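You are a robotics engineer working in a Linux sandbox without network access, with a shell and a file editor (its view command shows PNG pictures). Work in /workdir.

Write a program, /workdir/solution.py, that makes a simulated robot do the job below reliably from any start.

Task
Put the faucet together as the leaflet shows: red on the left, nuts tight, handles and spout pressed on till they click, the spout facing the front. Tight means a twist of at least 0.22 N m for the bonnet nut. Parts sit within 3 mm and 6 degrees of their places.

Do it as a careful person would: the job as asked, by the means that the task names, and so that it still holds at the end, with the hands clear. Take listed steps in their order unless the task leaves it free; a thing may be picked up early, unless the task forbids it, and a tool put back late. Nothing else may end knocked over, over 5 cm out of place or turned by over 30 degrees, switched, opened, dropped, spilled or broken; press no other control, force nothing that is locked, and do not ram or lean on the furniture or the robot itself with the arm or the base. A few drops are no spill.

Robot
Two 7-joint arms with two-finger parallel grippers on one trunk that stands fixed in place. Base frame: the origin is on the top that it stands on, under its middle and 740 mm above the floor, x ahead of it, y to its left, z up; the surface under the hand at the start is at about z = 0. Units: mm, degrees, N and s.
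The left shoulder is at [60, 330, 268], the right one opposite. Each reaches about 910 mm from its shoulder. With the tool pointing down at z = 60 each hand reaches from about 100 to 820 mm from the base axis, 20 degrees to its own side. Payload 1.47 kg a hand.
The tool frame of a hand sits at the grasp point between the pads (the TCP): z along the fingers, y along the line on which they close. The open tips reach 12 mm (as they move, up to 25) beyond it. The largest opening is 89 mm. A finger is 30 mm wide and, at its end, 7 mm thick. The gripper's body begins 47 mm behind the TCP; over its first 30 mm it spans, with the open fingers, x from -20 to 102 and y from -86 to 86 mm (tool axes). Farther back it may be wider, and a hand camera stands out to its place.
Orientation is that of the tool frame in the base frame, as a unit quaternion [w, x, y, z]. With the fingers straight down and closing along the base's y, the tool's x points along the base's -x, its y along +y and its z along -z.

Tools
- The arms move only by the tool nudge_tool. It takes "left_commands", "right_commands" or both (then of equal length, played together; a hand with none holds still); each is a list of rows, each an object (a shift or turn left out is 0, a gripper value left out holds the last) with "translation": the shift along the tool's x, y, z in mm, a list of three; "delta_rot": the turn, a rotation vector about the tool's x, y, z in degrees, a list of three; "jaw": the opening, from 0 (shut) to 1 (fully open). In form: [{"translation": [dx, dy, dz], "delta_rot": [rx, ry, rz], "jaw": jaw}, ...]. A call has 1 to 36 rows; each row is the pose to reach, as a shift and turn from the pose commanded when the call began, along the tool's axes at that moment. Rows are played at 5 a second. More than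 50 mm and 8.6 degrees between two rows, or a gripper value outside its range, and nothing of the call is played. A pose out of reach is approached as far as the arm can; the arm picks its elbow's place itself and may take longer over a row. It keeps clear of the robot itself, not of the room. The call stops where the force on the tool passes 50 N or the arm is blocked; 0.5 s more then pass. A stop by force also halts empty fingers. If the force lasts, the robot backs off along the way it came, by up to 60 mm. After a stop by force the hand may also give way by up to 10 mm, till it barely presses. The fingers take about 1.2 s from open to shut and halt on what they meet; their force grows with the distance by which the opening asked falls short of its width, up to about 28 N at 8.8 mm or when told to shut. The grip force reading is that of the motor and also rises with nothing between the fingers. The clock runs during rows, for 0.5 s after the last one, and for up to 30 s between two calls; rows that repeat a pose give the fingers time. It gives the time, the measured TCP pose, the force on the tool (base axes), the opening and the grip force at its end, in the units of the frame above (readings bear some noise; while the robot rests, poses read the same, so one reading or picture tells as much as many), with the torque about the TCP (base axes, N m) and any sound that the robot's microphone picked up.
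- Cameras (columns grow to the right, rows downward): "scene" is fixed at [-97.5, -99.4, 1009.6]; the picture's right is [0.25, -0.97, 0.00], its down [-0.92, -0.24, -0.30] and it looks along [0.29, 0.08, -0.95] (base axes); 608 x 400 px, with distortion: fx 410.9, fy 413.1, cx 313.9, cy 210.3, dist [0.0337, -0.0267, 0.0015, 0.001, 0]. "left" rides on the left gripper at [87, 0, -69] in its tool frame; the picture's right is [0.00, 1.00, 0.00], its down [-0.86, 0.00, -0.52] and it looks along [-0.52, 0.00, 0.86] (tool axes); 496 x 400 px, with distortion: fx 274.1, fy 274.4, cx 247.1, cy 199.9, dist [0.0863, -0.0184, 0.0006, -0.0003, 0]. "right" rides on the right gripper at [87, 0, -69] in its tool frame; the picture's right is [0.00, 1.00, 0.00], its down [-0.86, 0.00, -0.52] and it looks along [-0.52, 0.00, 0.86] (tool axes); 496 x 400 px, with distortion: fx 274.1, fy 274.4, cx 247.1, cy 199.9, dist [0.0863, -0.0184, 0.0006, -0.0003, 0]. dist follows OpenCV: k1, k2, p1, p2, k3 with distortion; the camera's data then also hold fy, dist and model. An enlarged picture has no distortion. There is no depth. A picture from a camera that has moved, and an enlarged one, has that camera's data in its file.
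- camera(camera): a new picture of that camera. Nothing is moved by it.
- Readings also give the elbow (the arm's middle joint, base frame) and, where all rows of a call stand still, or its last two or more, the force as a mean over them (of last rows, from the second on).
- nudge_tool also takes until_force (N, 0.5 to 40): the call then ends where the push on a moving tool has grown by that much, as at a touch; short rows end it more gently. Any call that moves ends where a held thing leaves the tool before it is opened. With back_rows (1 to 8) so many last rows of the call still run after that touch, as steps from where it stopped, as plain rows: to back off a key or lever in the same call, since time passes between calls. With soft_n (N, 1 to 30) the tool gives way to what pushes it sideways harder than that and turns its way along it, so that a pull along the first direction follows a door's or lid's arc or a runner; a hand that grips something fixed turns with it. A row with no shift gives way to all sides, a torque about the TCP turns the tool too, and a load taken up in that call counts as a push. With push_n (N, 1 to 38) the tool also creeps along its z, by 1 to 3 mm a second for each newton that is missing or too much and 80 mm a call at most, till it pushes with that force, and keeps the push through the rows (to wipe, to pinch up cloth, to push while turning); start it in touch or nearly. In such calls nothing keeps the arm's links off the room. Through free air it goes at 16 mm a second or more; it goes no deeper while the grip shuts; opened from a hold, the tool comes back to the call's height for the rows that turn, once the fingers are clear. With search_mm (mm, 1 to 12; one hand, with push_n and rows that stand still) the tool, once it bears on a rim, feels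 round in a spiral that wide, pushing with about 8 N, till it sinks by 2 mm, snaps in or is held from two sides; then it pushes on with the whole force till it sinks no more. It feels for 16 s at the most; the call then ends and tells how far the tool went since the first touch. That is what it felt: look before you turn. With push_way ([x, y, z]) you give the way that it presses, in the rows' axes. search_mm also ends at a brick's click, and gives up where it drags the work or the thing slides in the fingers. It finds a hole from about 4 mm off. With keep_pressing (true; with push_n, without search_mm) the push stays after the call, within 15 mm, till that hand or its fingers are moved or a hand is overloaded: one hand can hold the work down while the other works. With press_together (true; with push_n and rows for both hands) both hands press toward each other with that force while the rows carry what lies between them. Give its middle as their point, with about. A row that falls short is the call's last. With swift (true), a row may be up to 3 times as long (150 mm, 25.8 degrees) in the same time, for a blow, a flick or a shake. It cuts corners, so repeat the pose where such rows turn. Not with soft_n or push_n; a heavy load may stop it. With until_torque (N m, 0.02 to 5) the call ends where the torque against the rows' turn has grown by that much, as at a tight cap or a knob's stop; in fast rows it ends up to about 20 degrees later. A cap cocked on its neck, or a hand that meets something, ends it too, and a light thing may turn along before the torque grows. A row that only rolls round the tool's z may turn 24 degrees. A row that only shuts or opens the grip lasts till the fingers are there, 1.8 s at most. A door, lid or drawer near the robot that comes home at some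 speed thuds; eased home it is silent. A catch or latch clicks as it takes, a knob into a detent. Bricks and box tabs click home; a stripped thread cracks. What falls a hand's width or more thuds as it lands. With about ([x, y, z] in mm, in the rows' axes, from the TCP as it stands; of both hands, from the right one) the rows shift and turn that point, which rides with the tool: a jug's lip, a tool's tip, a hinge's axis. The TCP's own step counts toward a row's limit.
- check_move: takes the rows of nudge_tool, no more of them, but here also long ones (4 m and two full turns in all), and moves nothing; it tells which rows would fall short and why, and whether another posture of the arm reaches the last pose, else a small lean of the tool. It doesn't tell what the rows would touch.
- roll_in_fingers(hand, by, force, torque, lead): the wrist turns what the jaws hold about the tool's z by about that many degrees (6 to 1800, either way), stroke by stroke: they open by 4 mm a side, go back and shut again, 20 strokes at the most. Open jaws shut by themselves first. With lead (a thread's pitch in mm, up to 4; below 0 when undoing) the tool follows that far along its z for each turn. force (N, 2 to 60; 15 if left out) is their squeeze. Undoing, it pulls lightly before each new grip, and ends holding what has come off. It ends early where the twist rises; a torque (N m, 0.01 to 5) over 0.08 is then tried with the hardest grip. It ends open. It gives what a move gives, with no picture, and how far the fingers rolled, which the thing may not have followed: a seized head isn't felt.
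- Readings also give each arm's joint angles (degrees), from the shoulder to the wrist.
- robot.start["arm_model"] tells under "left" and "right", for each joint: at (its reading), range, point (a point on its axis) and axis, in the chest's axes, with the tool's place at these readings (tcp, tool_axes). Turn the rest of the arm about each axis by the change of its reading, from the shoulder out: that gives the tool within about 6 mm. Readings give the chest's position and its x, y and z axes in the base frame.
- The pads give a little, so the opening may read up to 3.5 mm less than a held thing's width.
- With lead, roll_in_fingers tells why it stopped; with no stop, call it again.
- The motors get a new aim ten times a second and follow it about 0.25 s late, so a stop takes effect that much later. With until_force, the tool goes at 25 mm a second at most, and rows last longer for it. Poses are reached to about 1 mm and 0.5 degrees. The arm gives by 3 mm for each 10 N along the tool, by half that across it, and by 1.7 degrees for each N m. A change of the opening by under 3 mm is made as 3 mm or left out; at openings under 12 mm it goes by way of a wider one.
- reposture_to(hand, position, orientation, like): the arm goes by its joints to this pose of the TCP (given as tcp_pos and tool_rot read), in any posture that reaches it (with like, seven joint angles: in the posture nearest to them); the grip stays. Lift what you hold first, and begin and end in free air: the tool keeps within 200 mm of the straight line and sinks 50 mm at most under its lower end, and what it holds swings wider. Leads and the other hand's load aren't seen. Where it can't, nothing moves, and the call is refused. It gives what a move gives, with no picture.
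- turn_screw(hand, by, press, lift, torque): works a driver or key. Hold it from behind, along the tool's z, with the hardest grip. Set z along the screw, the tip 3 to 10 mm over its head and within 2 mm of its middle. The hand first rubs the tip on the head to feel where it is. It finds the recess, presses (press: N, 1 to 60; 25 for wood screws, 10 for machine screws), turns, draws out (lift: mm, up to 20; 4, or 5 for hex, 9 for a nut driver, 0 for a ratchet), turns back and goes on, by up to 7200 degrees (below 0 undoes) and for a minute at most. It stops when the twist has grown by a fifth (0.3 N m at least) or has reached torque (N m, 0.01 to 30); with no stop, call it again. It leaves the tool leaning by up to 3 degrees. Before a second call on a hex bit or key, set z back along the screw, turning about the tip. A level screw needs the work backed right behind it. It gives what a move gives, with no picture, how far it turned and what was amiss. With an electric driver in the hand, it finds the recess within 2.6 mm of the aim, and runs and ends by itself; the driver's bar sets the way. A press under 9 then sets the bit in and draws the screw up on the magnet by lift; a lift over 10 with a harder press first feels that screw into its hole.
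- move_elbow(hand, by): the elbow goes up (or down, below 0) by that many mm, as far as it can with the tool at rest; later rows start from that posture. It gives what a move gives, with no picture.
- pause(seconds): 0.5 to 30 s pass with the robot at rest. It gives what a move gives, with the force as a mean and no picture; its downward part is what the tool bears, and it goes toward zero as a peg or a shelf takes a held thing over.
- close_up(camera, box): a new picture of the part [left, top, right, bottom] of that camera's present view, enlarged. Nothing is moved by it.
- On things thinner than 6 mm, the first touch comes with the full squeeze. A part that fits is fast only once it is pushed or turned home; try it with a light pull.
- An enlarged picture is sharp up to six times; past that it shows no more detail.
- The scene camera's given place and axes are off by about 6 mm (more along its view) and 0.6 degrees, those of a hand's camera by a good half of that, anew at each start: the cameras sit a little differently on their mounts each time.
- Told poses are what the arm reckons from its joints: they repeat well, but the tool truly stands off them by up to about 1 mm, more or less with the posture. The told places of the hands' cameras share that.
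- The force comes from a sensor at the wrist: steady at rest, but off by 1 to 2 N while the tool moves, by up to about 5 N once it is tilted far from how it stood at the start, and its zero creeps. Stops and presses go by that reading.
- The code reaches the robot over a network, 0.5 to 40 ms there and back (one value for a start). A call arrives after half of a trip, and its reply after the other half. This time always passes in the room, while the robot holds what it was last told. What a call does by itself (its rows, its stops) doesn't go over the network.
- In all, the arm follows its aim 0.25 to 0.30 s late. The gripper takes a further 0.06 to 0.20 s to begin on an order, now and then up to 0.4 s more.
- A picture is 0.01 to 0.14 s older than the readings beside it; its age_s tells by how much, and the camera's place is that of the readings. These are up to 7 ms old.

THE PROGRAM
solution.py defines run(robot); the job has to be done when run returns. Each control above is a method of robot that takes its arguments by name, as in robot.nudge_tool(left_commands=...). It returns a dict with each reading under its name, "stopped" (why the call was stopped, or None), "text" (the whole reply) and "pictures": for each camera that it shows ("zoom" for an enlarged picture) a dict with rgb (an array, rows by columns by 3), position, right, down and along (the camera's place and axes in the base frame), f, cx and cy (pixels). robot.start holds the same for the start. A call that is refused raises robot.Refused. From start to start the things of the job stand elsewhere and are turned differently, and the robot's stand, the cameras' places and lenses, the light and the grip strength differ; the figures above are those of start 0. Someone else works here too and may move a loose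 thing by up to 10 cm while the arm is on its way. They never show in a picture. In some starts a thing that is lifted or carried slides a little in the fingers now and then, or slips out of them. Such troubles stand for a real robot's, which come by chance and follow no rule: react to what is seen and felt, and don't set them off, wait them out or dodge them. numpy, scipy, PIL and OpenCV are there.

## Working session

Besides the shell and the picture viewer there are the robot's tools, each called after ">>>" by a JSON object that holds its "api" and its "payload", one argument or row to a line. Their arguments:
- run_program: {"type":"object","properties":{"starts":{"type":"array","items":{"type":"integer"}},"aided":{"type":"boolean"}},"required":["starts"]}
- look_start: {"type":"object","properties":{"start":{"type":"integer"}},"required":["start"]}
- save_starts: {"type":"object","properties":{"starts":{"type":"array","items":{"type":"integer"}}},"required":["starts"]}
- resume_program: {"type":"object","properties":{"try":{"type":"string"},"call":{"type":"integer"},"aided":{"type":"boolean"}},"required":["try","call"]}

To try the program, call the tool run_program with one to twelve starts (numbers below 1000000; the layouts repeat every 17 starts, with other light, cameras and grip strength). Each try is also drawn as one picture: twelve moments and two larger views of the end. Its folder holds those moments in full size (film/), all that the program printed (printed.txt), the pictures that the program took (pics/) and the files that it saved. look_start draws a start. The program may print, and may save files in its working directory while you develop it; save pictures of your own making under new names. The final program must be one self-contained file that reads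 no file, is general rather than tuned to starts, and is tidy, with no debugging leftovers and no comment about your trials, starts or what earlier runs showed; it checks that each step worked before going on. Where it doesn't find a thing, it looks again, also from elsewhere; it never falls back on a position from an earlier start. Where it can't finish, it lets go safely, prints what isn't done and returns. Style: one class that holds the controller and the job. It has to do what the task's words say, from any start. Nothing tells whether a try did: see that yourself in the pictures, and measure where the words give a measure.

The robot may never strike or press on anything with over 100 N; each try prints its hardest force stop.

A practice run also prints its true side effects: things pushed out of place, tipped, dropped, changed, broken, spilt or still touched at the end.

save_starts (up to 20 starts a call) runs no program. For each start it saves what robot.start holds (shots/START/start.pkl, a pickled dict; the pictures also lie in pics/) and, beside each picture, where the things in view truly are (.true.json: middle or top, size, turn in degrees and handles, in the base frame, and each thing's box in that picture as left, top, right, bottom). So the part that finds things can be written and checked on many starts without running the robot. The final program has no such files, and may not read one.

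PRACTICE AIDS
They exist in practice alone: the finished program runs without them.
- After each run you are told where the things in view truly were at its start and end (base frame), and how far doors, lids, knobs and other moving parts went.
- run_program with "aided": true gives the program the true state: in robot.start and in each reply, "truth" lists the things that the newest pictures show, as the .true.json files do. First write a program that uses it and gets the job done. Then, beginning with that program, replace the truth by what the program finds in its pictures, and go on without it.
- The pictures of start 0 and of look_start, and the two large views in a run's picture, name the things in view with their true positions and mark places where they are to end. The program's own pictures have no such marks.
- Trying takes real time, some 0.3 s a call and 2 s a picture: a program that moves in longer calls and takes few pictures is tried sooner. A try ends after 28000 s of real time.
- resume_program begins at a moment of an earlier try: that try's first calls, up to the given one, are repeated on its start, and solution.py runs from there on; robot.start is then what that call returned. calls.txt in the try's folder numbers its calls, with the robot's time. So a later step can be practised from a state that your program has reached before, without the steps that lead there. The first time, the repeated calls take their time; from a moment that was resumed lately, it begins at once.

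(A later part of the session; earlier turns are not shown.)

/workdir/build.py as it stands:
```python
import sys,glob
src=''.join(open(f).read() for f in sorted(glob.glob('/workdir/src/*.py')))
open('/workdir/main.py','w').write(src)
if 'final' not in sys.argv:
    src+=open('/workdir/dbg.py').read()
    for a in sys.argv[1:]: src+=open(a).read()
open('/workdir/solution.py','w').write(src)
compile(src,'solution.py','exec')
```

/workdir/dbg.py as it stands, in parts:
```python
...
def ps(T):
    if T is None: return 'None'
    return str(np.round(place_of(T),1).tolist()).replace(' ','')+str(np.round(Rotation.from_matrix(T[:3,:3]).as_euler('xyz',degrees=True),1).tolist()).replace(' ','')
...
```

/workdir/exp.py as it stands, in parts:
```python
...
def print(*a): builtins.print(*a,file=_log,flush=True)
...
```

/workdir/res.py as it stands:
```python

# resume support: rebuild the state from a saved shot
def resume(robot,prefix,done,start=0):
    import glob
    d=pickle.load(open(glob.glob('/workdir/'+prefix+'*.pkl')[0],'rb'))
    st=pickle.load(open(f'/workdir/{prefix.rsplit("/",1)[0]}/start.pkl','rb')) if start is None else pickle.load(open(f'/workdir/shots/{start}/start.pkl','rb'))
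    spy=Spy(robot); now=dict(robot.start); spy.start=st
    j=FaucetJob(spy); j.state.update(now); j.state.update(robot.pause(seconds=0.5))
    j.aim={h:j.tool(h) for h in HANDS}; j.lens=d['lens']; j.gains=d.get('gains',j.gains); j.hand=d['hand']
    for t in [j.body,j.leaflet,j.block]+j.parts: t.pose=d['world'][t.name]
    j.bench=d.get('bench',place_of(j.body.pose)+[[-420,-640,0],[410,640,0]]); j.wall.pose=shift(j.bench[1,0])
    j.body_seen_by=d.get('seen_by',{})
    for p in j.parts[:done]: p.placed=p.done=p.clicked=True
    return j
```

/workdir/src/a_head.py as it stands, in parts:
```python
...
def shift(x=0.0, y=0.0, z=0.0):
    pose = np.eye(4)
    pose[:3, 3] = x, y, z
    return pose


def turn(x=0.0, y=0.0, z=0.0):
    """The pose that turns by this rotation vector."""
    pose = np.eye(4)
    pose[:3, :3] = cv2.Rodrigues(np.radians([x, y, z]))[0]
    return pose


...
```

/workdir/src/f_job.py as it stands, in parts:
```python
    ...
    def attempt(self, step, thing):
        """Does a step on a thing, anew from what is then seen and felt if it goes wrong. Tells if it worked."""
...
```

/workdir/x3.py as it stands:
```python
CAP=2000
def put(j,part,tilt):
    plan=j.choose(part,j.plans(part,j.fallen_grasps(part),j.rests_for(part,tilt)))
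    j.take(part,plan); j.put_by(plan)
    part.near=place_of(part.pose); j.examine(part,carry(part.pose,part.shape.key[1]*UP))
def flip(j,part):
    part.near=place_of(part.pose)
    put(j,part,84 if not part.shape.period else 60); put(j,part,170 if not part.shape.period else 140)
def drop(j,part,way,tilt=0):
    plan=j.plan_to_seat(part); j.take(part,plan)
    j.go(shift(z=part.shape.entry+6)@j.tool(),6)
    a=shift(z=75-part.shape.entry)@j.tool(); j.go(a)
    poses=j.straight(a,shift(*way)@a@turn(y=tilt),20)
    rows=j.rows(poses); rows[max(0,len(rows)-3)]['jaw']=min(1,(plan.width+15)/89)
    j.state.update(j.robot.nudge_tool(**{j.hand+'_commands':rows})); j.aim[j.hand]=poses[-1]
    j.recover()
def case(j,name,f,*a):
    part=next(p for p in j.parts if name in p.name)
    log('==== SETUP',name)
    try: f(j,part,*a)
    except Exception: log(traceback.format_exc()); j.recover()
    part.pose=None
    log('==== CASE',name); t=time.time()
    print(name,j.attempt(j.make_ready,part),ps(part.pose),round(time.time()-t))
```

```bash
cd /workdir && grep -n '110[3-9]\.' runs/027_start59/calls.txt | cut -c1-100 | head -5; cat > x1.py <<'EOF'
def run(robot):
    j=resume(robot,'runs/027_start59/s160',8,None)
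    j.leaflet.pose=shift(570.2,58.6)@turn(z=1)@shift(-96)
    j.gains={'left':np.array([.97,1,1.02]),'right':np.array([.955,1,1.065])}
    part=j.parts[8]; part.near=np.array([505,-210,100.])
    print(j.attempt(j.make_ready,part),ps(part.pose))
EOF
python3 build.py res.py x3.py x1.py
```

```text
651:651 1103.6 s nudge_tool
652:652 1103.6 s check_move
653:653 1106.4 s nudge_tool
654:654 1106.9 s check_move
```

>>> {"api": "resume_program", "payload": {
  "try": "027_start59",
  "call": 653,
  "aided": true
}}

```text
start 59: the program ran to its end; ended at 1747 s after 226 calls; force stops 3, the hardest at 58 N; side effects: fc leaflet is still touched; picture: runs/028_start59/film.png
truly, at the start (base frame, mm): hot cartridge middle [366.0, 144.0, 28.0], turned 145.0 degrees; trim bell middle [295.0, 14.0, 18.0], turned 59.0 degrees; cold cartridge middle [196.0, -19.0, 28.0], turned -109.0 degrees; trim bell middle [445.0, -487.0, 18.0], turned 32.0 degrees; spout collar middle [273.0, -94.0, 12.0], turned -175.0 degrees; lift rod middle [205.0, 239.0, 66.0], turned -86.0 degrees; bonnet nut middle [195.0, -112.0, 7.0], turned -97.0 degrees; hot handle middle [399.0, -392.0, 16.0], turned -70.0 degrees; bonnet nut middle [374.0, -234.0, 7.0], turned -80.0 degrees; cold handle middle [539.0, -252.0, 16.0], turned -98.0 degrees; faucet spout middle [235.0, 133.0, 84.0], turned -86.0 degrees; leaflet middle [568.0, 58.0, 133.0], turned -88.0 degrees; drilled block middle [237.0, 173.0, 14.0], turned -86.0 degrees
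truly, at the end (base frame, mm): hot cartridge middle [370.0, 1.0, 73.0], turned 129.0 degrees; trim bell middle [371.0, 2.0, 62.0], turned 179.0 degrees; cold cartridge middle [370.0, -101.0, 73.0], turned -139.0 degrees; trim bell middle [371.0, -101.0, 62.0], turned 106.0 degrees; spout collar middle [363.0, -49.0, 56.0], turned 173.0 degrees; lift rod middle [205.0, 239.0, 66.0], turned -86.0 degrees; hot handle middle [370.0, 1.0, 101.0], turned 91.0 degrees; bonnet nut middle [370.0, 1.0, 68.0], turned -49.0 degrees; cold handle middle [682.0, -203.0, 18.0], turned -147.0 degrees; faucet spout middle [235.0, 133.0, 84.0], turned -86.0 degrees; leaflet middle [649.0, 8.0, 133.0], turned -70.0 degrees
cold handle: the hand met something on its way down
cold handle: a move ended early: stopped in row 9 (right hand): the held thing left the tool; the commanded pose is now the measured one
cold handle: a move ended early: stopped in row 12 (right hand): the force on the tool passed its limit at 50 N (the readings are from after the stop); the commanded pose is now the measured one
cold handle: a move ended early: stopped in row 15 (right hand): the force on the tool passed its limit at 50 N (the readings are from after the stop); the commanded pose is now the measured one
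cold handle: a move ended early: stopped in row 15 (right hand): the force on the tool passed its limit at 58 N (the readings are from after the stop); the commanded pose is now the measured one
cold handle: the hand met something on its way down
cold handle: the hand met something on its way down
cold handle: the hand met something on its way down
False [586.5,-133.7,33.2][179.1,0.3,-125.7]
```

```bash
cd /workdir && ls && ls runs | tail -20
```

```text
build.py
dbg.py
dims.py
e1.py
e_collect.py
ed.py
exp.py
lg.sh
lib.py
main.py
mont.py
off.py
oh.py
pics
res.py
runs
shots
sm.sh
solution.py
src
src_026
st.py
start0
t1.py
t10.py
t11.py
t12.py
t13.py
t14.py
t2.py
t3.py
t4.py
t5.py
t6.py
t7.py
t8.py
t9.py
v
vis0.py
x0.npy
x1.py
x2.py
x3.py
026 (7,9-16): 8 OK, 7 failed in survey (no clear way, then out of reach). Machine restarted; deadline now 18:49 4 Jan
fixed calibrate views (lean when far), lift(), arm_clear lenient (16:00 3 Jan)
sunflower probes + hemmed; recover re-squeezes first. run 027 = 51..59 aided
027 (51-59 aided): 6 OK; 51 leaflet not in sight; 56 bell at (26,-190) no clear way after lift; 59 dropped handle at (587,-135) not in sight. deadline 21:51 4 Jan
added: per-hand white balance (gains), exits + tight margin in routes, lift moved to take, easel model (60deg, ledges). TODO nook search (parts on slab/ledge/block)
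025_start8
026_start10
026_start11
026_start12
026_start13
026_start14
026_start15
026_start16
026_start7
026_start9
027_start51
027_start52
027_start53
027_start54
027_start55
027_start56
027_start57
027_start58
027_start59
028_start59
```

```bash
cd /workdir && wc -l src/* && cat build.py && cat ed.py && cat lg.sh sm.sh
```

```text
  391 src/a_head.py
  262 src/b_move.py
  209 src/c_see.py
  358 src/d_find.py
  168 src/e_plan.py
  359 src/f_job.py
 1747 total
import sys,glob
src=''.join(open(f).read() for f in sorted(glob.glob('/workdir/src/*.py')))
open('/workdir/main.py','w').write(src)
if 'final' not in sys.argv:
    src+=open('/workdir/dbg.py').read()
    for a in sys.argv[1:]: src+=open(a).read()
open('/workdir/solution.py','w').write(src)
compile(src,'solution.py','exec')
def sub(f,a,b):
    f='/workdir/src/'+dict(a='a_head',b='b_move',c='c_see',d='d_find',e='e_plan',f='f_job')[f]+'.py' if len(f)==1 else f
    s=open(f).read(); assert s.count(a)==1,(f,a,s.count(a)); open(f,'w').write(s.replace(a,b))
def method(name,text):
    """replace (or with text='' delete) a method of the class"""
    import glob,re
    for f in sorted(glob.glob('/workdir/src/*.py')):
        s=open(f).read()
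        m=re.search(r'(    @staticmethod\n)?    def '+name+r'\(.*?\n(?=\n    (def|@|#)|\n\n|\Z)',s,re.S)
        if m:
            t=text.strip('\n')
            open(f,'w').write(s[:m.start()]+t+'\n'+s[m.end():] if t else s[:m.start()-1]+s[m.end():]); return
    raise KeyError(name)
def S(a,b):
    """replace a unique text anywhere in src; only warns"""
    import glob
    hits=[f for f in glob.glob('/workdir/src/*.py') for _ in range(open(f).read().count(a))]
    if len(hits)!=1: print('!!! NOT DONE',len(hits),a[:80]); return
    sub(hits[0],a,b)
# lg.sh run from-pattern to-pattern [width] [nth]: condensed log (first match only)
awk -v a="$2" -v b="$3" -v n="${5:-1}" '!on && $0~a {c++; if(c==n){on=1; print; next}} on{print; if($0~b) exit}' runs/$1/log.txt | grep -v '^   shot s[0-9]*_identify' | sed 's/stopped in row \([0-9]*\) ([a-z]* hand): the force on the tool changed.*/STOP\1/; s/ j\[[^]]*\]//; s/np.float64//; s/ ([0-9.]*s)$//' | cut -c1-${4:-200}
# sm.sh run [from] [to] [width]: log without calls and locates
awk -v a="${2:-.}" -v b="${3:-@@@}" '!on && $0~a {on=1; print; next} on{print; if($0~b) exit}' runs/$1/log.txt | grep -v '^   [#sc]\|^ locate\|take ok\|leave ok\|recover ok\|seek ok\|lean_in_hole [a-z ]*0.[0-3]' | sed 's/stopped in row \([0-9]*\) ([a-z]* hand): /ROW\1 /; s/; the commanded.*//; s/\(look_in_hand[^]]*]\[[^]]*]\) \([0-9.]*\).* \([0-9.]*\)\[.* \([0-9.]*\)\[.*(/\1 \2 \3 \4 (/; s/\.0\([],]\)/\1/g' | cut -c1-${4:-190}
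```

```bash
cd /workdir && cat src/a_head.py
```

```text
"""Puts the faucet together in the order of its leaflet.

Every thing is a small model of cones and boxes. The same model serves to find
the thing in the hand cameras' pictures, to choose a grasp and to keep clear of
it. Poses are 4 x 4 matrices in the base frame; units are mm, degrees and N.
"""
from contextlib import suppress
from itertools import islice, product
from types import SimpleNamespace as Record

import cv2
import numpy as np
from numpy.linalg import inv, norm
from scipy.optimize import least_squares
from scipy.spatial.transform import Rotation


# ---------------------------------------------------------------- geometry

def shift(x=0.0, y=0.0, z=0.0):
    pose = np.eye(4)
    pose[:3, 3] = x, y, z
    return pose


def turn(x=0.0, y=0.0, z=0.0):
    """The pose that turns by this rotation vector."""
    pose = np.eye(4)
    pose[:3, :3] = cv2.Rodrigues(np.radians([x, y, z]))[0]
    return pose


def about(frame, move):
    """The same move, made in the axes of a frame and about its origin."""
    return frame @ move @ inv(frame)


def turn_of(pose):
    return Rotation.from_matrix(pose[:3, :3]).as_rotvec(degrees=True)


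def place_of(pose):
    return pose[:3, 3]


def carry(pose, points):
    return np.asarray(points, float) @ pose[:3, :3].T + pose[:3, 3]


def unit(vectors):
    return vectors / np.maximum(norm(vectors, axis=-1, keepdims=True), 1e-9)


def wrap(angle, period=360.0):
    return (angle + period / 2) % period - period / 2


def bearing(vector):
    return np.degrees(np.arctan2(vector[1], vector[0]))


def angle_between(a, b):
    return np.degrees(np.arctan2(norm(np.cross(a, b)), np.dot(a, b)))


def upright(pose):
    return angle_between(UP, pose[:3, 2]) < 12


def lean_of(tool):
    return np.degrees(np.arccos(np.clip(-tool[..., 2, 2], -1, 1)))


def span(low, high, step):
    """Evenly spread values from low to high, at most a step apart."""
    return np.linspace(low, high, int(np.ceil(abs(high - low) / step - 1e-9)) + 1)


def grid(xs=(0,), ys=(0,), zs=(0,)):
    return np.stack(np.meshgrid(xs, ys, zs), -1).reshape(-1, 3).astype(float)


def square(half, step):
    return grid(span(-half, half, step), span(-half, half, step))


def circle(radius, z, x=0.0, y=0.0, step=1.5):
    """Points on a level circle, and its tangents there."""
    angles = np.linspace(0, 2 * np.pi, max(8, int(2 * np.pi * radius / step)), endpoint=False)
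    cos, sin = np.cos(angles), np.sin(angles)
    return np.c_[x + radius * cos, y + radius * sin, z + 0 * cos], np.c_[-sin, cos, 0 * cos]


def stroke(*corners, step=8.0):
    """Points on the straight lines through these corners, and their directions."""
    corners = np.array(corners, float)
    pieces = [(a + span(0, 1, step / norm(b - a))[1:-1, None] * (b - a), unit(b - a))
              for a, b in zip(corners, corners[1:])]
    return np.vstack([p for p, _ in pieces]), np.vstack([0 * p + way for p, way in pieces])


def rectangle(x, y, z):
    return stroke((x, y, z), (-x, y, z), (-x, -y, z), (x, -y, z), (x, y, z))


def lathe(*steps, frame=np.eye(4)):
    """Cones along a frame's z, from steps of (from z, to z, from radius, to radius, colour)."""
    return [(carry(frame, (0, 0, z0)), carry(frame, (0, 0, z1)), r0, r1, colour)
            for z0, z1, r0, r1, colour in steps]


def box(xs, ys, zs, frame=np.eye(4)):
    ends = np.array([xs, ys, zs], float)
    return frame @ shift(*ends.mean(1)), abs(ends[:, 1] - ends[:, 0]) / 2


def box_skin(pose, half, step):
    points = grid(*(span(-h, h, step) for h in half))
    return carry(pose, points[(abs(points) > half - 1e-6).any(1)])


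def make_shape(cones=(), boxes=(), edges=(), marks=(), snug=0, slack=2.8, rights=0, **facts):
    """A model: its solids, its crisp edges, and marks (colour, points) beside those of its cones."""
    marks, pieces, spine = list(marks), [box_skin(*each, 25) for each in boxes], [np.zeros((0, 7))]
    for a, b, r0, r1, colour in cones:
        axis, length = unit(b - a), norm(b - a)
        side = unit(np.cross(axis, (0.36, 0.48, 0.8)))
        ring = circle(1, 0, step=0.5)[0] @ np.array([side, np.cross(axis, side), axis])
        pieces.append(np.vstack([a + t * (b - a) + (r0 + t * (r1 - r0)) * ring for t in span(0, 1, 10 / length)]))
        if colour:
            marks += [(colour, a + t * (b - a) + (r0 + t * (r1 - r0)) * ring) for t in (0.3, 0.7)]
        if abs(r1 - r0) < 0.1 * length:
            spine += [np.r_[a + t * (b - a), axis, r0 + t * (r1 - r0)]
                      for t in span(0, 1, 1.5 / length)[1:-1]]
    edges = list(edges) or [(np.zeros((0, 3)), np.zeros((0, 3)))]
    skin = np.vstack(pieces)
    middle = (skin.min(0) + skin.max(0)) / 2
    return Record(
        cones=np.array([np.r_[a, unit(b - a), norm(b - a), r0, r1] for a, b, r0, r1, _ in cones]),
        boxes=[(inv(pose), half) for pose, half in boxes], spine=np.vstack(spine), skin=skin, pieces=pieces,
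        edge_points=np.vstack([p for p, _ in edges]), edge_ways=np.vstack([w for _, w in edges]),
        marks={c: np.vstack([p for colour, p in marks if colour == c]) for c, _ in marks},
        middle=middle, radius=norm(skin - middle, axis=1).max(), snug=snug, slack=slack, rights=rights, **facts)


def distance(shape, pose, points):
    """How far points lie outside a model at this pose; below 0 inside it."""
    points = carry(inv(pose), points)
    nearest = np.full(points.shape[:-1], np.inf)
    if len(shape.cones):
        start, axis = shape.cones[:, :3], shape.cones[:, 3:6]
        length, r0, r1 = shape.cones[:, 6:].T
        along = points @ axis.T - (start * axis).sum(1)
        squared = (points ** 2).sum(-1)[..., None] - 2 * points @ start.T + (start ** 2).sum(1)
        out = np.sqrt(np.maximum(squared - along ** 2, 0)) - r0 - (r1 - r0) * np.clip(along / length, 0, 1)
        past = np.maximum(-along, along - length)
        nearest = np.where((out > 0) & (past > 0), np.hypot(out, past), np.maximum(out, past)).min(-1)
    for into, half in shape.boxes:
        over = abs(carry(into, points)) - half
        nearest = np.minimum(nearest, norm(np.maximum(over, 0), axis=-1) + np.minimum(over.max(-1), 0))
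    return nearest


# ---------------------------------------------------------------- the robot

HANDS = ("left", "right")
SIDE = {"left": 1, "right": -1}
UP = np.array([0.0, 0.0, 1.0])
DOWN = turn(y=180)
CAMERA_IN_TOOL = np.array([87.0, 0.0, -69.0])
FULL_OPENING = 89.0


def tip_reach(opening):
    """How far the finger tips stand beyond the TCP: they swing on links."""
    return np.sqrt(54.7 ** 2 - (opening / 2 - 9.5) ** 2) - 29.9


def finger_boxes(opening):
    face, tip = opening / 2, tip_reach(opening)
    pieces = [(15, 0, 7, 0, 40), (8, 7, 13.5, 7, 45), (14, 0, 17, 40, 54),
              (8, 17, 31, 44, 68), (8, 31, min(49, 86 - face), 56, 82)]
    return [box((-x, x), (side * (face + y0), side * (face + y1)), (tip - z1, tip - z0))
            for x, y0, y1, z0, z1 in pieces for side in (1, -1)]


HAND_BODY = np.vstack([box_skin(*each, 13) for each in (
    box((-23, 23), (-53, 53), (-130, -47)), box((-40, 40), (-53, 53), (-305, -130)),
    box((-58, -30), (-30, 30), (-124, -80)), box((72, 113), (-16, 16), (-103, -64)),
    box((30, 85), (-8, 8), (-130, -88)))])
PALM = box((-23, 23), (-53, 53), (-130, -47))
STANDS = make_shape(
    [cone for y in (330, -330) for cone in lathe(
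        (0, 20, 67, 67, None), (20, 190, 50, 50, None), (190, 560, 85, 85, None), frame=shift(60, y))]
    + lathe((0, 130, 58, 58, None), (130, 900, 30, 30, None)),
    [box((0, 80), (-30, 30), (50, 130))] + [box((-40, 20), (y - 25, y + 25), (20, 90)) for y in (330, -330)])

# Where a hand looks at the bench: x, y toward its own side, lean of the tool.
STATIONS = [(400, 0, 18), (400, 280, 18), (190, 180, 0), (330, 540, 10), (520, 330, 30), (110, 520, 0)]
# Views of the faucet body for a camera's calibration: yaw, shift along the tool's x and y, height.
CALIBRATION_VIEWS = [(-50, 0, 60, 330), (-110, 0, 0, 195), (-20, 30, -40, 195), (20, -30, 40, 195),
                     (110, 0, 0, 195), (50, 0, -60, 330)]
LENS_DOUBT = np.array([4, 4, 4, 0.6, 0.6, 0.6, 0.015])
# How far a fit may shift and turn a thing that stands, that leans in a hole, and that has fallen.
STANDING, LEANING, FALLEN = np.array([[5, 5, 0, 0, 0, 5], [0.2, 0.2, 0.1, 3, 3, 6], [5, 5, 3, 6, 6, 6]])


# ---------------------------------------------------------------- the things
# A part's frame is at its foot, z up as it is to be fitted. Facts of a part:
#   period   it looks the same after this turn; 0 for a round part
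#   hole     (radius, z) of a spot that is dark while it stands free
#   mirror   points that show the ceiling while it is upright
#   key      (colour, z) of the piece by which it is noticed when it has fallen
#   rests    the tilts at which it may then lie; side: its tilt when it lies on its side
#   rights   let go at this tilt, it settles on its foot
#   grip     (x, z of the finger tips, width) of the upright grasp
#   holds    (frame, width) of the places by which a fallen one is taken; the pads close along y
#   entry    its foot starts this far over its seat when it is put on
#   snug     from this far over its seat it has to be pushed
#   slack    from this far over its seat it may be let go

def across(frames, width, step=15):
    """Holds from all round on a piece that runs along the z of these frames."""
    return [(frame @ turn(z=roll), width) for frame in frames for roll in range(0, 360, step)]


def end_to_end(length):
    return [(shift(z=length / 2) @ turn(x=angle), length) for angle in (-90, 90)]


def lying_poses(shape, tilt):
    """For each way in which a part can be rolled at this tilt, its poses all round, with its key piece at the origin."""
    yaws = range(0, 360, 15 if shape.radius < 45 else 8) if tilt % 180 else [0]
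    return [[turn(z=yaw) @ turn(y=tilt) @ turn(z=roll) @ shift(z=-shape.key[1]) for yaw in yaws]
            for roll in (range(0, 90, 15) if shape.period == 90 else [0])]


def cartridge_shape(colour):
    return make_shape(
        lathe((0, 1.4, 7.8, 9.05, None), (1.4, 24, 9.05, 9.05, None), (24, 26.7, 11.85, 11.85, colour),
              (26.7, 40, 5.4, 5.4, colour), (40, 55.5, 5.05, 5.05, "brass"), (55.5, 56.7, 5, 4, None)),
        edges=[circle(9.2, 5.1), circle(9.2, 7.8), circle(11.9, 24), circle(11.85, 26.7, step=1),
               circle(4, 56.7, step=0.7)],
        marks=[(colour, circle(9, 26.7, step=3)[0]), ("brass", circle(2, 56.7)[0])],
        period=0, key=(colour, 28), rests=[0, 60, 83, 105], side=83, grip=(0, 29, 10.8), entry=23.5, snug=22.2,
        holds=across([shift(z=8), shift(z=14)], 18.1) + across([shift(z=38), shift(z=47)], 10.5) + end_to_end(56.7))


def handle_shape(colour):
    arms = [cone for yaw in (0, 90, 180, 270) for cone in lathe(
        (12, 19.5, 3.85, 3.85, "plain"), (19.5, 22, 3.85, 5.4, "plain"), (22, 26.1, 5.4, 5.4, "plain"),
        (26.1, 27.8, 5.4, 2.5, None), frame=shift(z=24) @ turn(z=yaw) @ turn(y=90))]
    return make_shape(
        lathe((0, 16, 10.45, 10.45, None), (16, 29, 10.45, 12, None), (29, 31.1, 12, 10, None)) + arms,
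        edges=[circle(10, 31.1, step=1), circle(12, 29.1), circle(10.45, 6.9), circle(5.5, 0)],
        marks=[(colour, circle(5, 31.3)[0]), (colour, circle(10.45, 5, step=3)[0])],
        period=90, key=("white", 24), rests=[0, 58, 174], side=90, grip=(0, 14, 55.6), entry=16,
        holds=across([shift(z=24)], 55.6, 90) + across([shift(z=9)], 20.9)
        + [(turn(z=yaw) @ shift(x, 0, 24), 44) for yaw in range(45, 360, 90) for x in (-15, 0, 15)])


def spout_bend(angle):
    """The frame in the middle of the spout's tube at this angle along its bend."""
    return shift(41.5, 0, 106.5) @ turn(y=angle) @ shift(-41.5)


NUT = make_shape(
    lathe((0, 13, 17.1, 17.1, "brass"), (13, 14, 17.1, 16, None)),
    edges=[circle(6.1, 14, step=0.5), circle(16, 14, step=3), circle(17.1, 0.5, step=3), circle(13.2, 0)],
    marks=[("brass", circle(radius, z, step=4)[0]) for radius, z in ((9, 14), (14, 14), (14.5, 0))],
    period=0, hole=(3.5, 14), key=("brass", 8), rests=range(0, 181, 30), side=96, grip=(0, 3, 34), entry=36,
    rights=15, holds=across([shift(z=7)], 34) + end_to_end(14))
BELL = make_shape(
    lathe((0, 1.5, 24, 24, None), (1.5, 5, 24, 21.5, None), (5, 28, 21.5, 21, None),
          (28, 34, 21, 16.5, None), (34, 37, 16.5, 7, None)),
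    edges=[circle(6.72, 37, step=0.5), circle(20.35, 29.5, step=3), circle(24.1, 0.2, step=5), circle(18.1, 0)],
    mirror=np.vstack([circle(11, 36, step=4)[0], circle(15, 34.6, step=4)[0]]),
    period=0, hole=(4, 37), key=("odd", 20), rests=[0, 96, 165, 180], side=96, grip=(0, 16, 41.6), entry=58,
    rights=15, holds=across([shift(z=17)], 42) + across([shift(z=1), shift(z=8)], 48) + end_to_end(37))
COLLAR = make_shape(
    lathe((0, 1.5, 19.5, 19.5, None), (1.5, 4, 19.5, 17.5, None), (4, 23.7, 17.5, 17, None)),
    edges=[circle(14.1, 23.7), circle(17, 23.7), circle(19.5, 0.1, step=3), circle(14.1, 0, step=3)],
    period=0, hole=(10, 23.7), key=("odd", 12), rests=[0, 96, 180], side=96, grip=(0, 14.5, 34.4), entry=24,
    rights=15, holds=across([shift(z=14)], 34.6) + across([shift(z=4)], 39) + end_to_end(23.7))
STEM = lathe((0, 1.8, 6.8, 8, None), (1.8, 6.2, 8, 8, "brass"), (6.2, 14.2, 8, 8, None), (14.2, 23, 8, 8, "brass"),
             (23, 26, 17, 17, None), (26, 33.5, 17, 9, None), (33.5, 106.5, 8.8, 8.8, None))
STEM_EDGES = [circle(8.05, z, step=1) for z in (6.2, 8.2, 12.2, 14.2)] + [circle(17, 23), circle(17, 26), circle(9, 33.5)]
NOZZLE = spout_bend(168)
SPOUT = make_shape(
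    STEM + [(place_of(spout_bend(a)), place_of(spout_bend(a + 12)), 8.8, 8.8, None) for a in range(0, 168, 12)]
    + lathe((-1.2, 13, 10.3, 10.3, None), frame=NOZZLE), stem=make_shape(STEM, edges=STEM_EDGES),
    edges=STEM_EDGES + [(carry(NOZZLE, points), ways @ NOZZLE[:3, :3].T)
                        for points, ways in (circle(10.3, -1.2, step=1), circle(10.3, 13, step=1))],
    period=360, key=("brass", 11), rests=range(55, 110, 10), side=94, grip=(41.5, 130, 17.6), entry=24, slack=9,
    holds=across([shift(z=z) for z in (55, 75, 95)] + [spout_bend(angle) for angle in range(15, 166, 25)], 17.6))
ROD = make_shape(
    lathe((0, 104, 2.95, 2.95, None), (104, 116.3, 7, 7, None), (116.3, 119.2, 7, 4, "odd")),
    edges=[circle(r, z, step=0.5) for r, z in ((2.95, 0), (7, 104.2), (7, 116.3), (4, 119.2))],
    period=0, key=("white", 112), rests=range(58, 112, 10), side=88, grip=(0, 100, 14), entry=24, slack=9,
    holds=across([shift(z=111)], 14) + across([shift(z=z) for z in (25, 55, 85)], 6))

HOT, COLD, SOCKET, GUIDE = (0, 50.8), (0, -50.8), (-7, 0), (23, 0)
BORES = [(HOT, 9.5, 13), (COLD, 9.5, 13), (SOCKET, 8.65, 13.4), (GUIDE, 3.7, 7)]
DOTS = {"red": (-40.7, 50.8, 30), "blue": (-40.7, -50.8, 30)}
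BODY = make_shape(
    [cone for at, _, outer in BORES for cone in lathe((44, 66, outer, outer, None), frame=shift(*at))],
    [box((-49, 49), (-109, 109), (0, 30)), box((-31, 31), (-81, 81), (30, 44)), box((-12, 12), (-130, 130), (0, 6))],
    edges=[circle(bore, 66, *at, step=1) for at, bore, _ in BORES]
    + [circle(6, z, x, y, step=1) for x, y, z in DOTS.values()],
    marks=[("brass", circle(11.3, 68, *at, step=5)[0]) for at in (HOT, COLD, SOCKET)]
    + [(colour, circle(3, z, x, y)[0]) for colour, (x, y, z) in DOTS.items()],
    sets_off=("red", "blue", "brass"), tops=[grid(span(-64, 64, 4), span(-128, 128, 4), 45)])
SLAB_RIM = np.vstack([rectangle(49 - by, 109 - 1.5 * by, 30)[0] for by in (4, 7, 10, 13)])
SLAB_GREY, MAT_GREEN = np.array([[1.03, 1.0, 0.95], [0.78, 1.0, 0.83]])

SPOUT_IN_BLOCK, ROD_IN_BLOCK = shift(40, 35, 5) @ turn(z=-90), shift(-70, -30, 6)
SPARE_HOLES = [(5, -30), (75, -30)]
BLOCK = make_shape(
    boxes=[box((-100, 100), (-60, 60), (0, 28))],
    edges=[rectangle(100, 60, 28), circle(8, 28, *SPOUT_IN_BLOCK[:2, 3]), circle(3.5, 28, *ROD_IN_BLOCK[:2, 3], step=1)]
    + [circle(9.5, 28, *at, step=3) for at in SPARE_HOLES],
    marks=[("wood", rectangle(94, 54, 28)[0])] + [("dark", circle(4, 28, *at)[0]) for at in SPARE_HOLES],
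    sets_off=("red", "blue", "brass", "white"), tops=[grid(span(-112, 112, 4), span(-72, 72, 4), 35)])

SHEET = turn(y=-60)
SHEET_RIM = [(180, 210, 0), (0, 210, 0), (0, -210, 0), (180, -210, 0)]
LEAFLET = make_shape(
    boxes=[box((0, 310), (-213, 213), (-8, 0), frame=SHEET), box((0, 235), (-132, 132), (-160, 0), frame=SHEET),
           box((0, 193), (-210, 210), (0, 3))],
    marks=[(colour, carry(SHEET, stroke(*[(x + by, y - by * np.sign(y), 1) for x, y, _ in SHEET_RIM])[0]))
           for colour, by in (("white", 4), ("white", 12), ("white", 50), ("mat", -4), ("mat", -12))],
    tops=[grid(span(20, 200, 4), side * span(132, 224, 4), 5) for side in (1, -1)])

WALL = make_shape(boxes=[box((0, 25), (-1000, 1000), (0, 900))])

# The leaflet's steps: name, model, seat on the faucet body.
STEPS = [
    ("hot cartridge", cartridge_shape("red"), shift(*HOT, 44.5)),
    ("cold cartridge", cartridge_shape("blue"), shift(*COLD, 44.5)),
    ("hot bonnet nut", NUT, shift(*HOT, 66)),
    ("cold bonnet nut", NUT, shift(*COLD, 66)),
    ("hot trim bell", BELL, shift(*HOT, 44)),
    ("cold trim bell", BELL, shift(*COLD, 44)),
    ("spout collar", COLLAR, shift(*SOCKET, 44)),
    ("hot handle", handle_shape("red"), shift(*HOT, 86)),
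    ("cold handle", handle_shape("blue"), shift(*COLD, 86)),
    ("spout", SPOUT, shift(*SOCKET, 46) @ turn(z=180)),
    ("lift rod", ROD, shift(*GUIDE, 44)),
]
PITCH, THREAD = 1.5, 5.0  # the bonnet nut's way down: for each turn, and in all
TIGHT = 0.32  # N m, well over the least twist that the task asks for
PROBES = np.array([carry(turn(z=137.5 * k), (0.53 * np.sqrt(k), 0, 0)) for k in range(1, 33)])  # an even spiral


class FaucetJob:
    """The controller and the job. A step that fails raises RuntimeError and is tried anew."""

    def __init__(self, robot):
        self.robot = robot
        self.state = dict(robot.start)
        self.hand = None
        self.held = None
        self.unloaded = np.zeros(3)
        self.aim = {hand: self.tool(hand) for hand in HANDS}
        self.lens = {hand: np.zeros(7) for hand in HANDS}
        self.gains = {hand: np.ones(3) for hand in HANDS}
        self.mount = {hand: inv(self.aim[hand]) @ self.told_pose(robot.start["pictures"][hand])
                      for hand in HANDS}
        self.body_seen_by = {}
        self.hand_skins = {}
        self.stands = Record(name="robot", shape=STANDS, pose=np.eye(4))
        self.body = Record(name="faucet body", shape=BODY, pose=None)
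        self.leaflet = Record(name="leaflet", shape=LEAFLET, pose=None)
        self.block = Record(name="drilled block", shape=BLOCK, pose=None)
        self.wall = Record(name="wall", shape=WALL, pose=None)
        self.bench = np.zeros((2, 3))
        self.parts = [Record(name=name, shape=shape, seat=seat, stand=None, pose=None, near=np.array([350, 0, 0]),
                             tried=[], placed=False, turned=0, clicked=False, done=False)
                      for name, shape, seat in STEPS]
        self.spout, self.rod = self.parts[-2:]
        self.spout.stand, self.rod.stand = SPOUT_IN_BLOCK, ROD_IN_BLOCK

    def things(self, but=()):
        """Everything whose place is known and that is not in the hand."""
        left_out = list(but) + ([self.held.part] if self.held else [])
        return [thing for thing in [self.stands, self.wall, self.body, self.leaflet, self.block] + self.parts
                if thing.pose is not None and not any(thing is other for other in left_out)]

    def screens(self, part):
        """The things that may hide a part from a camera."""
        return self.things(but=[part, self.stands, self.wall])
```

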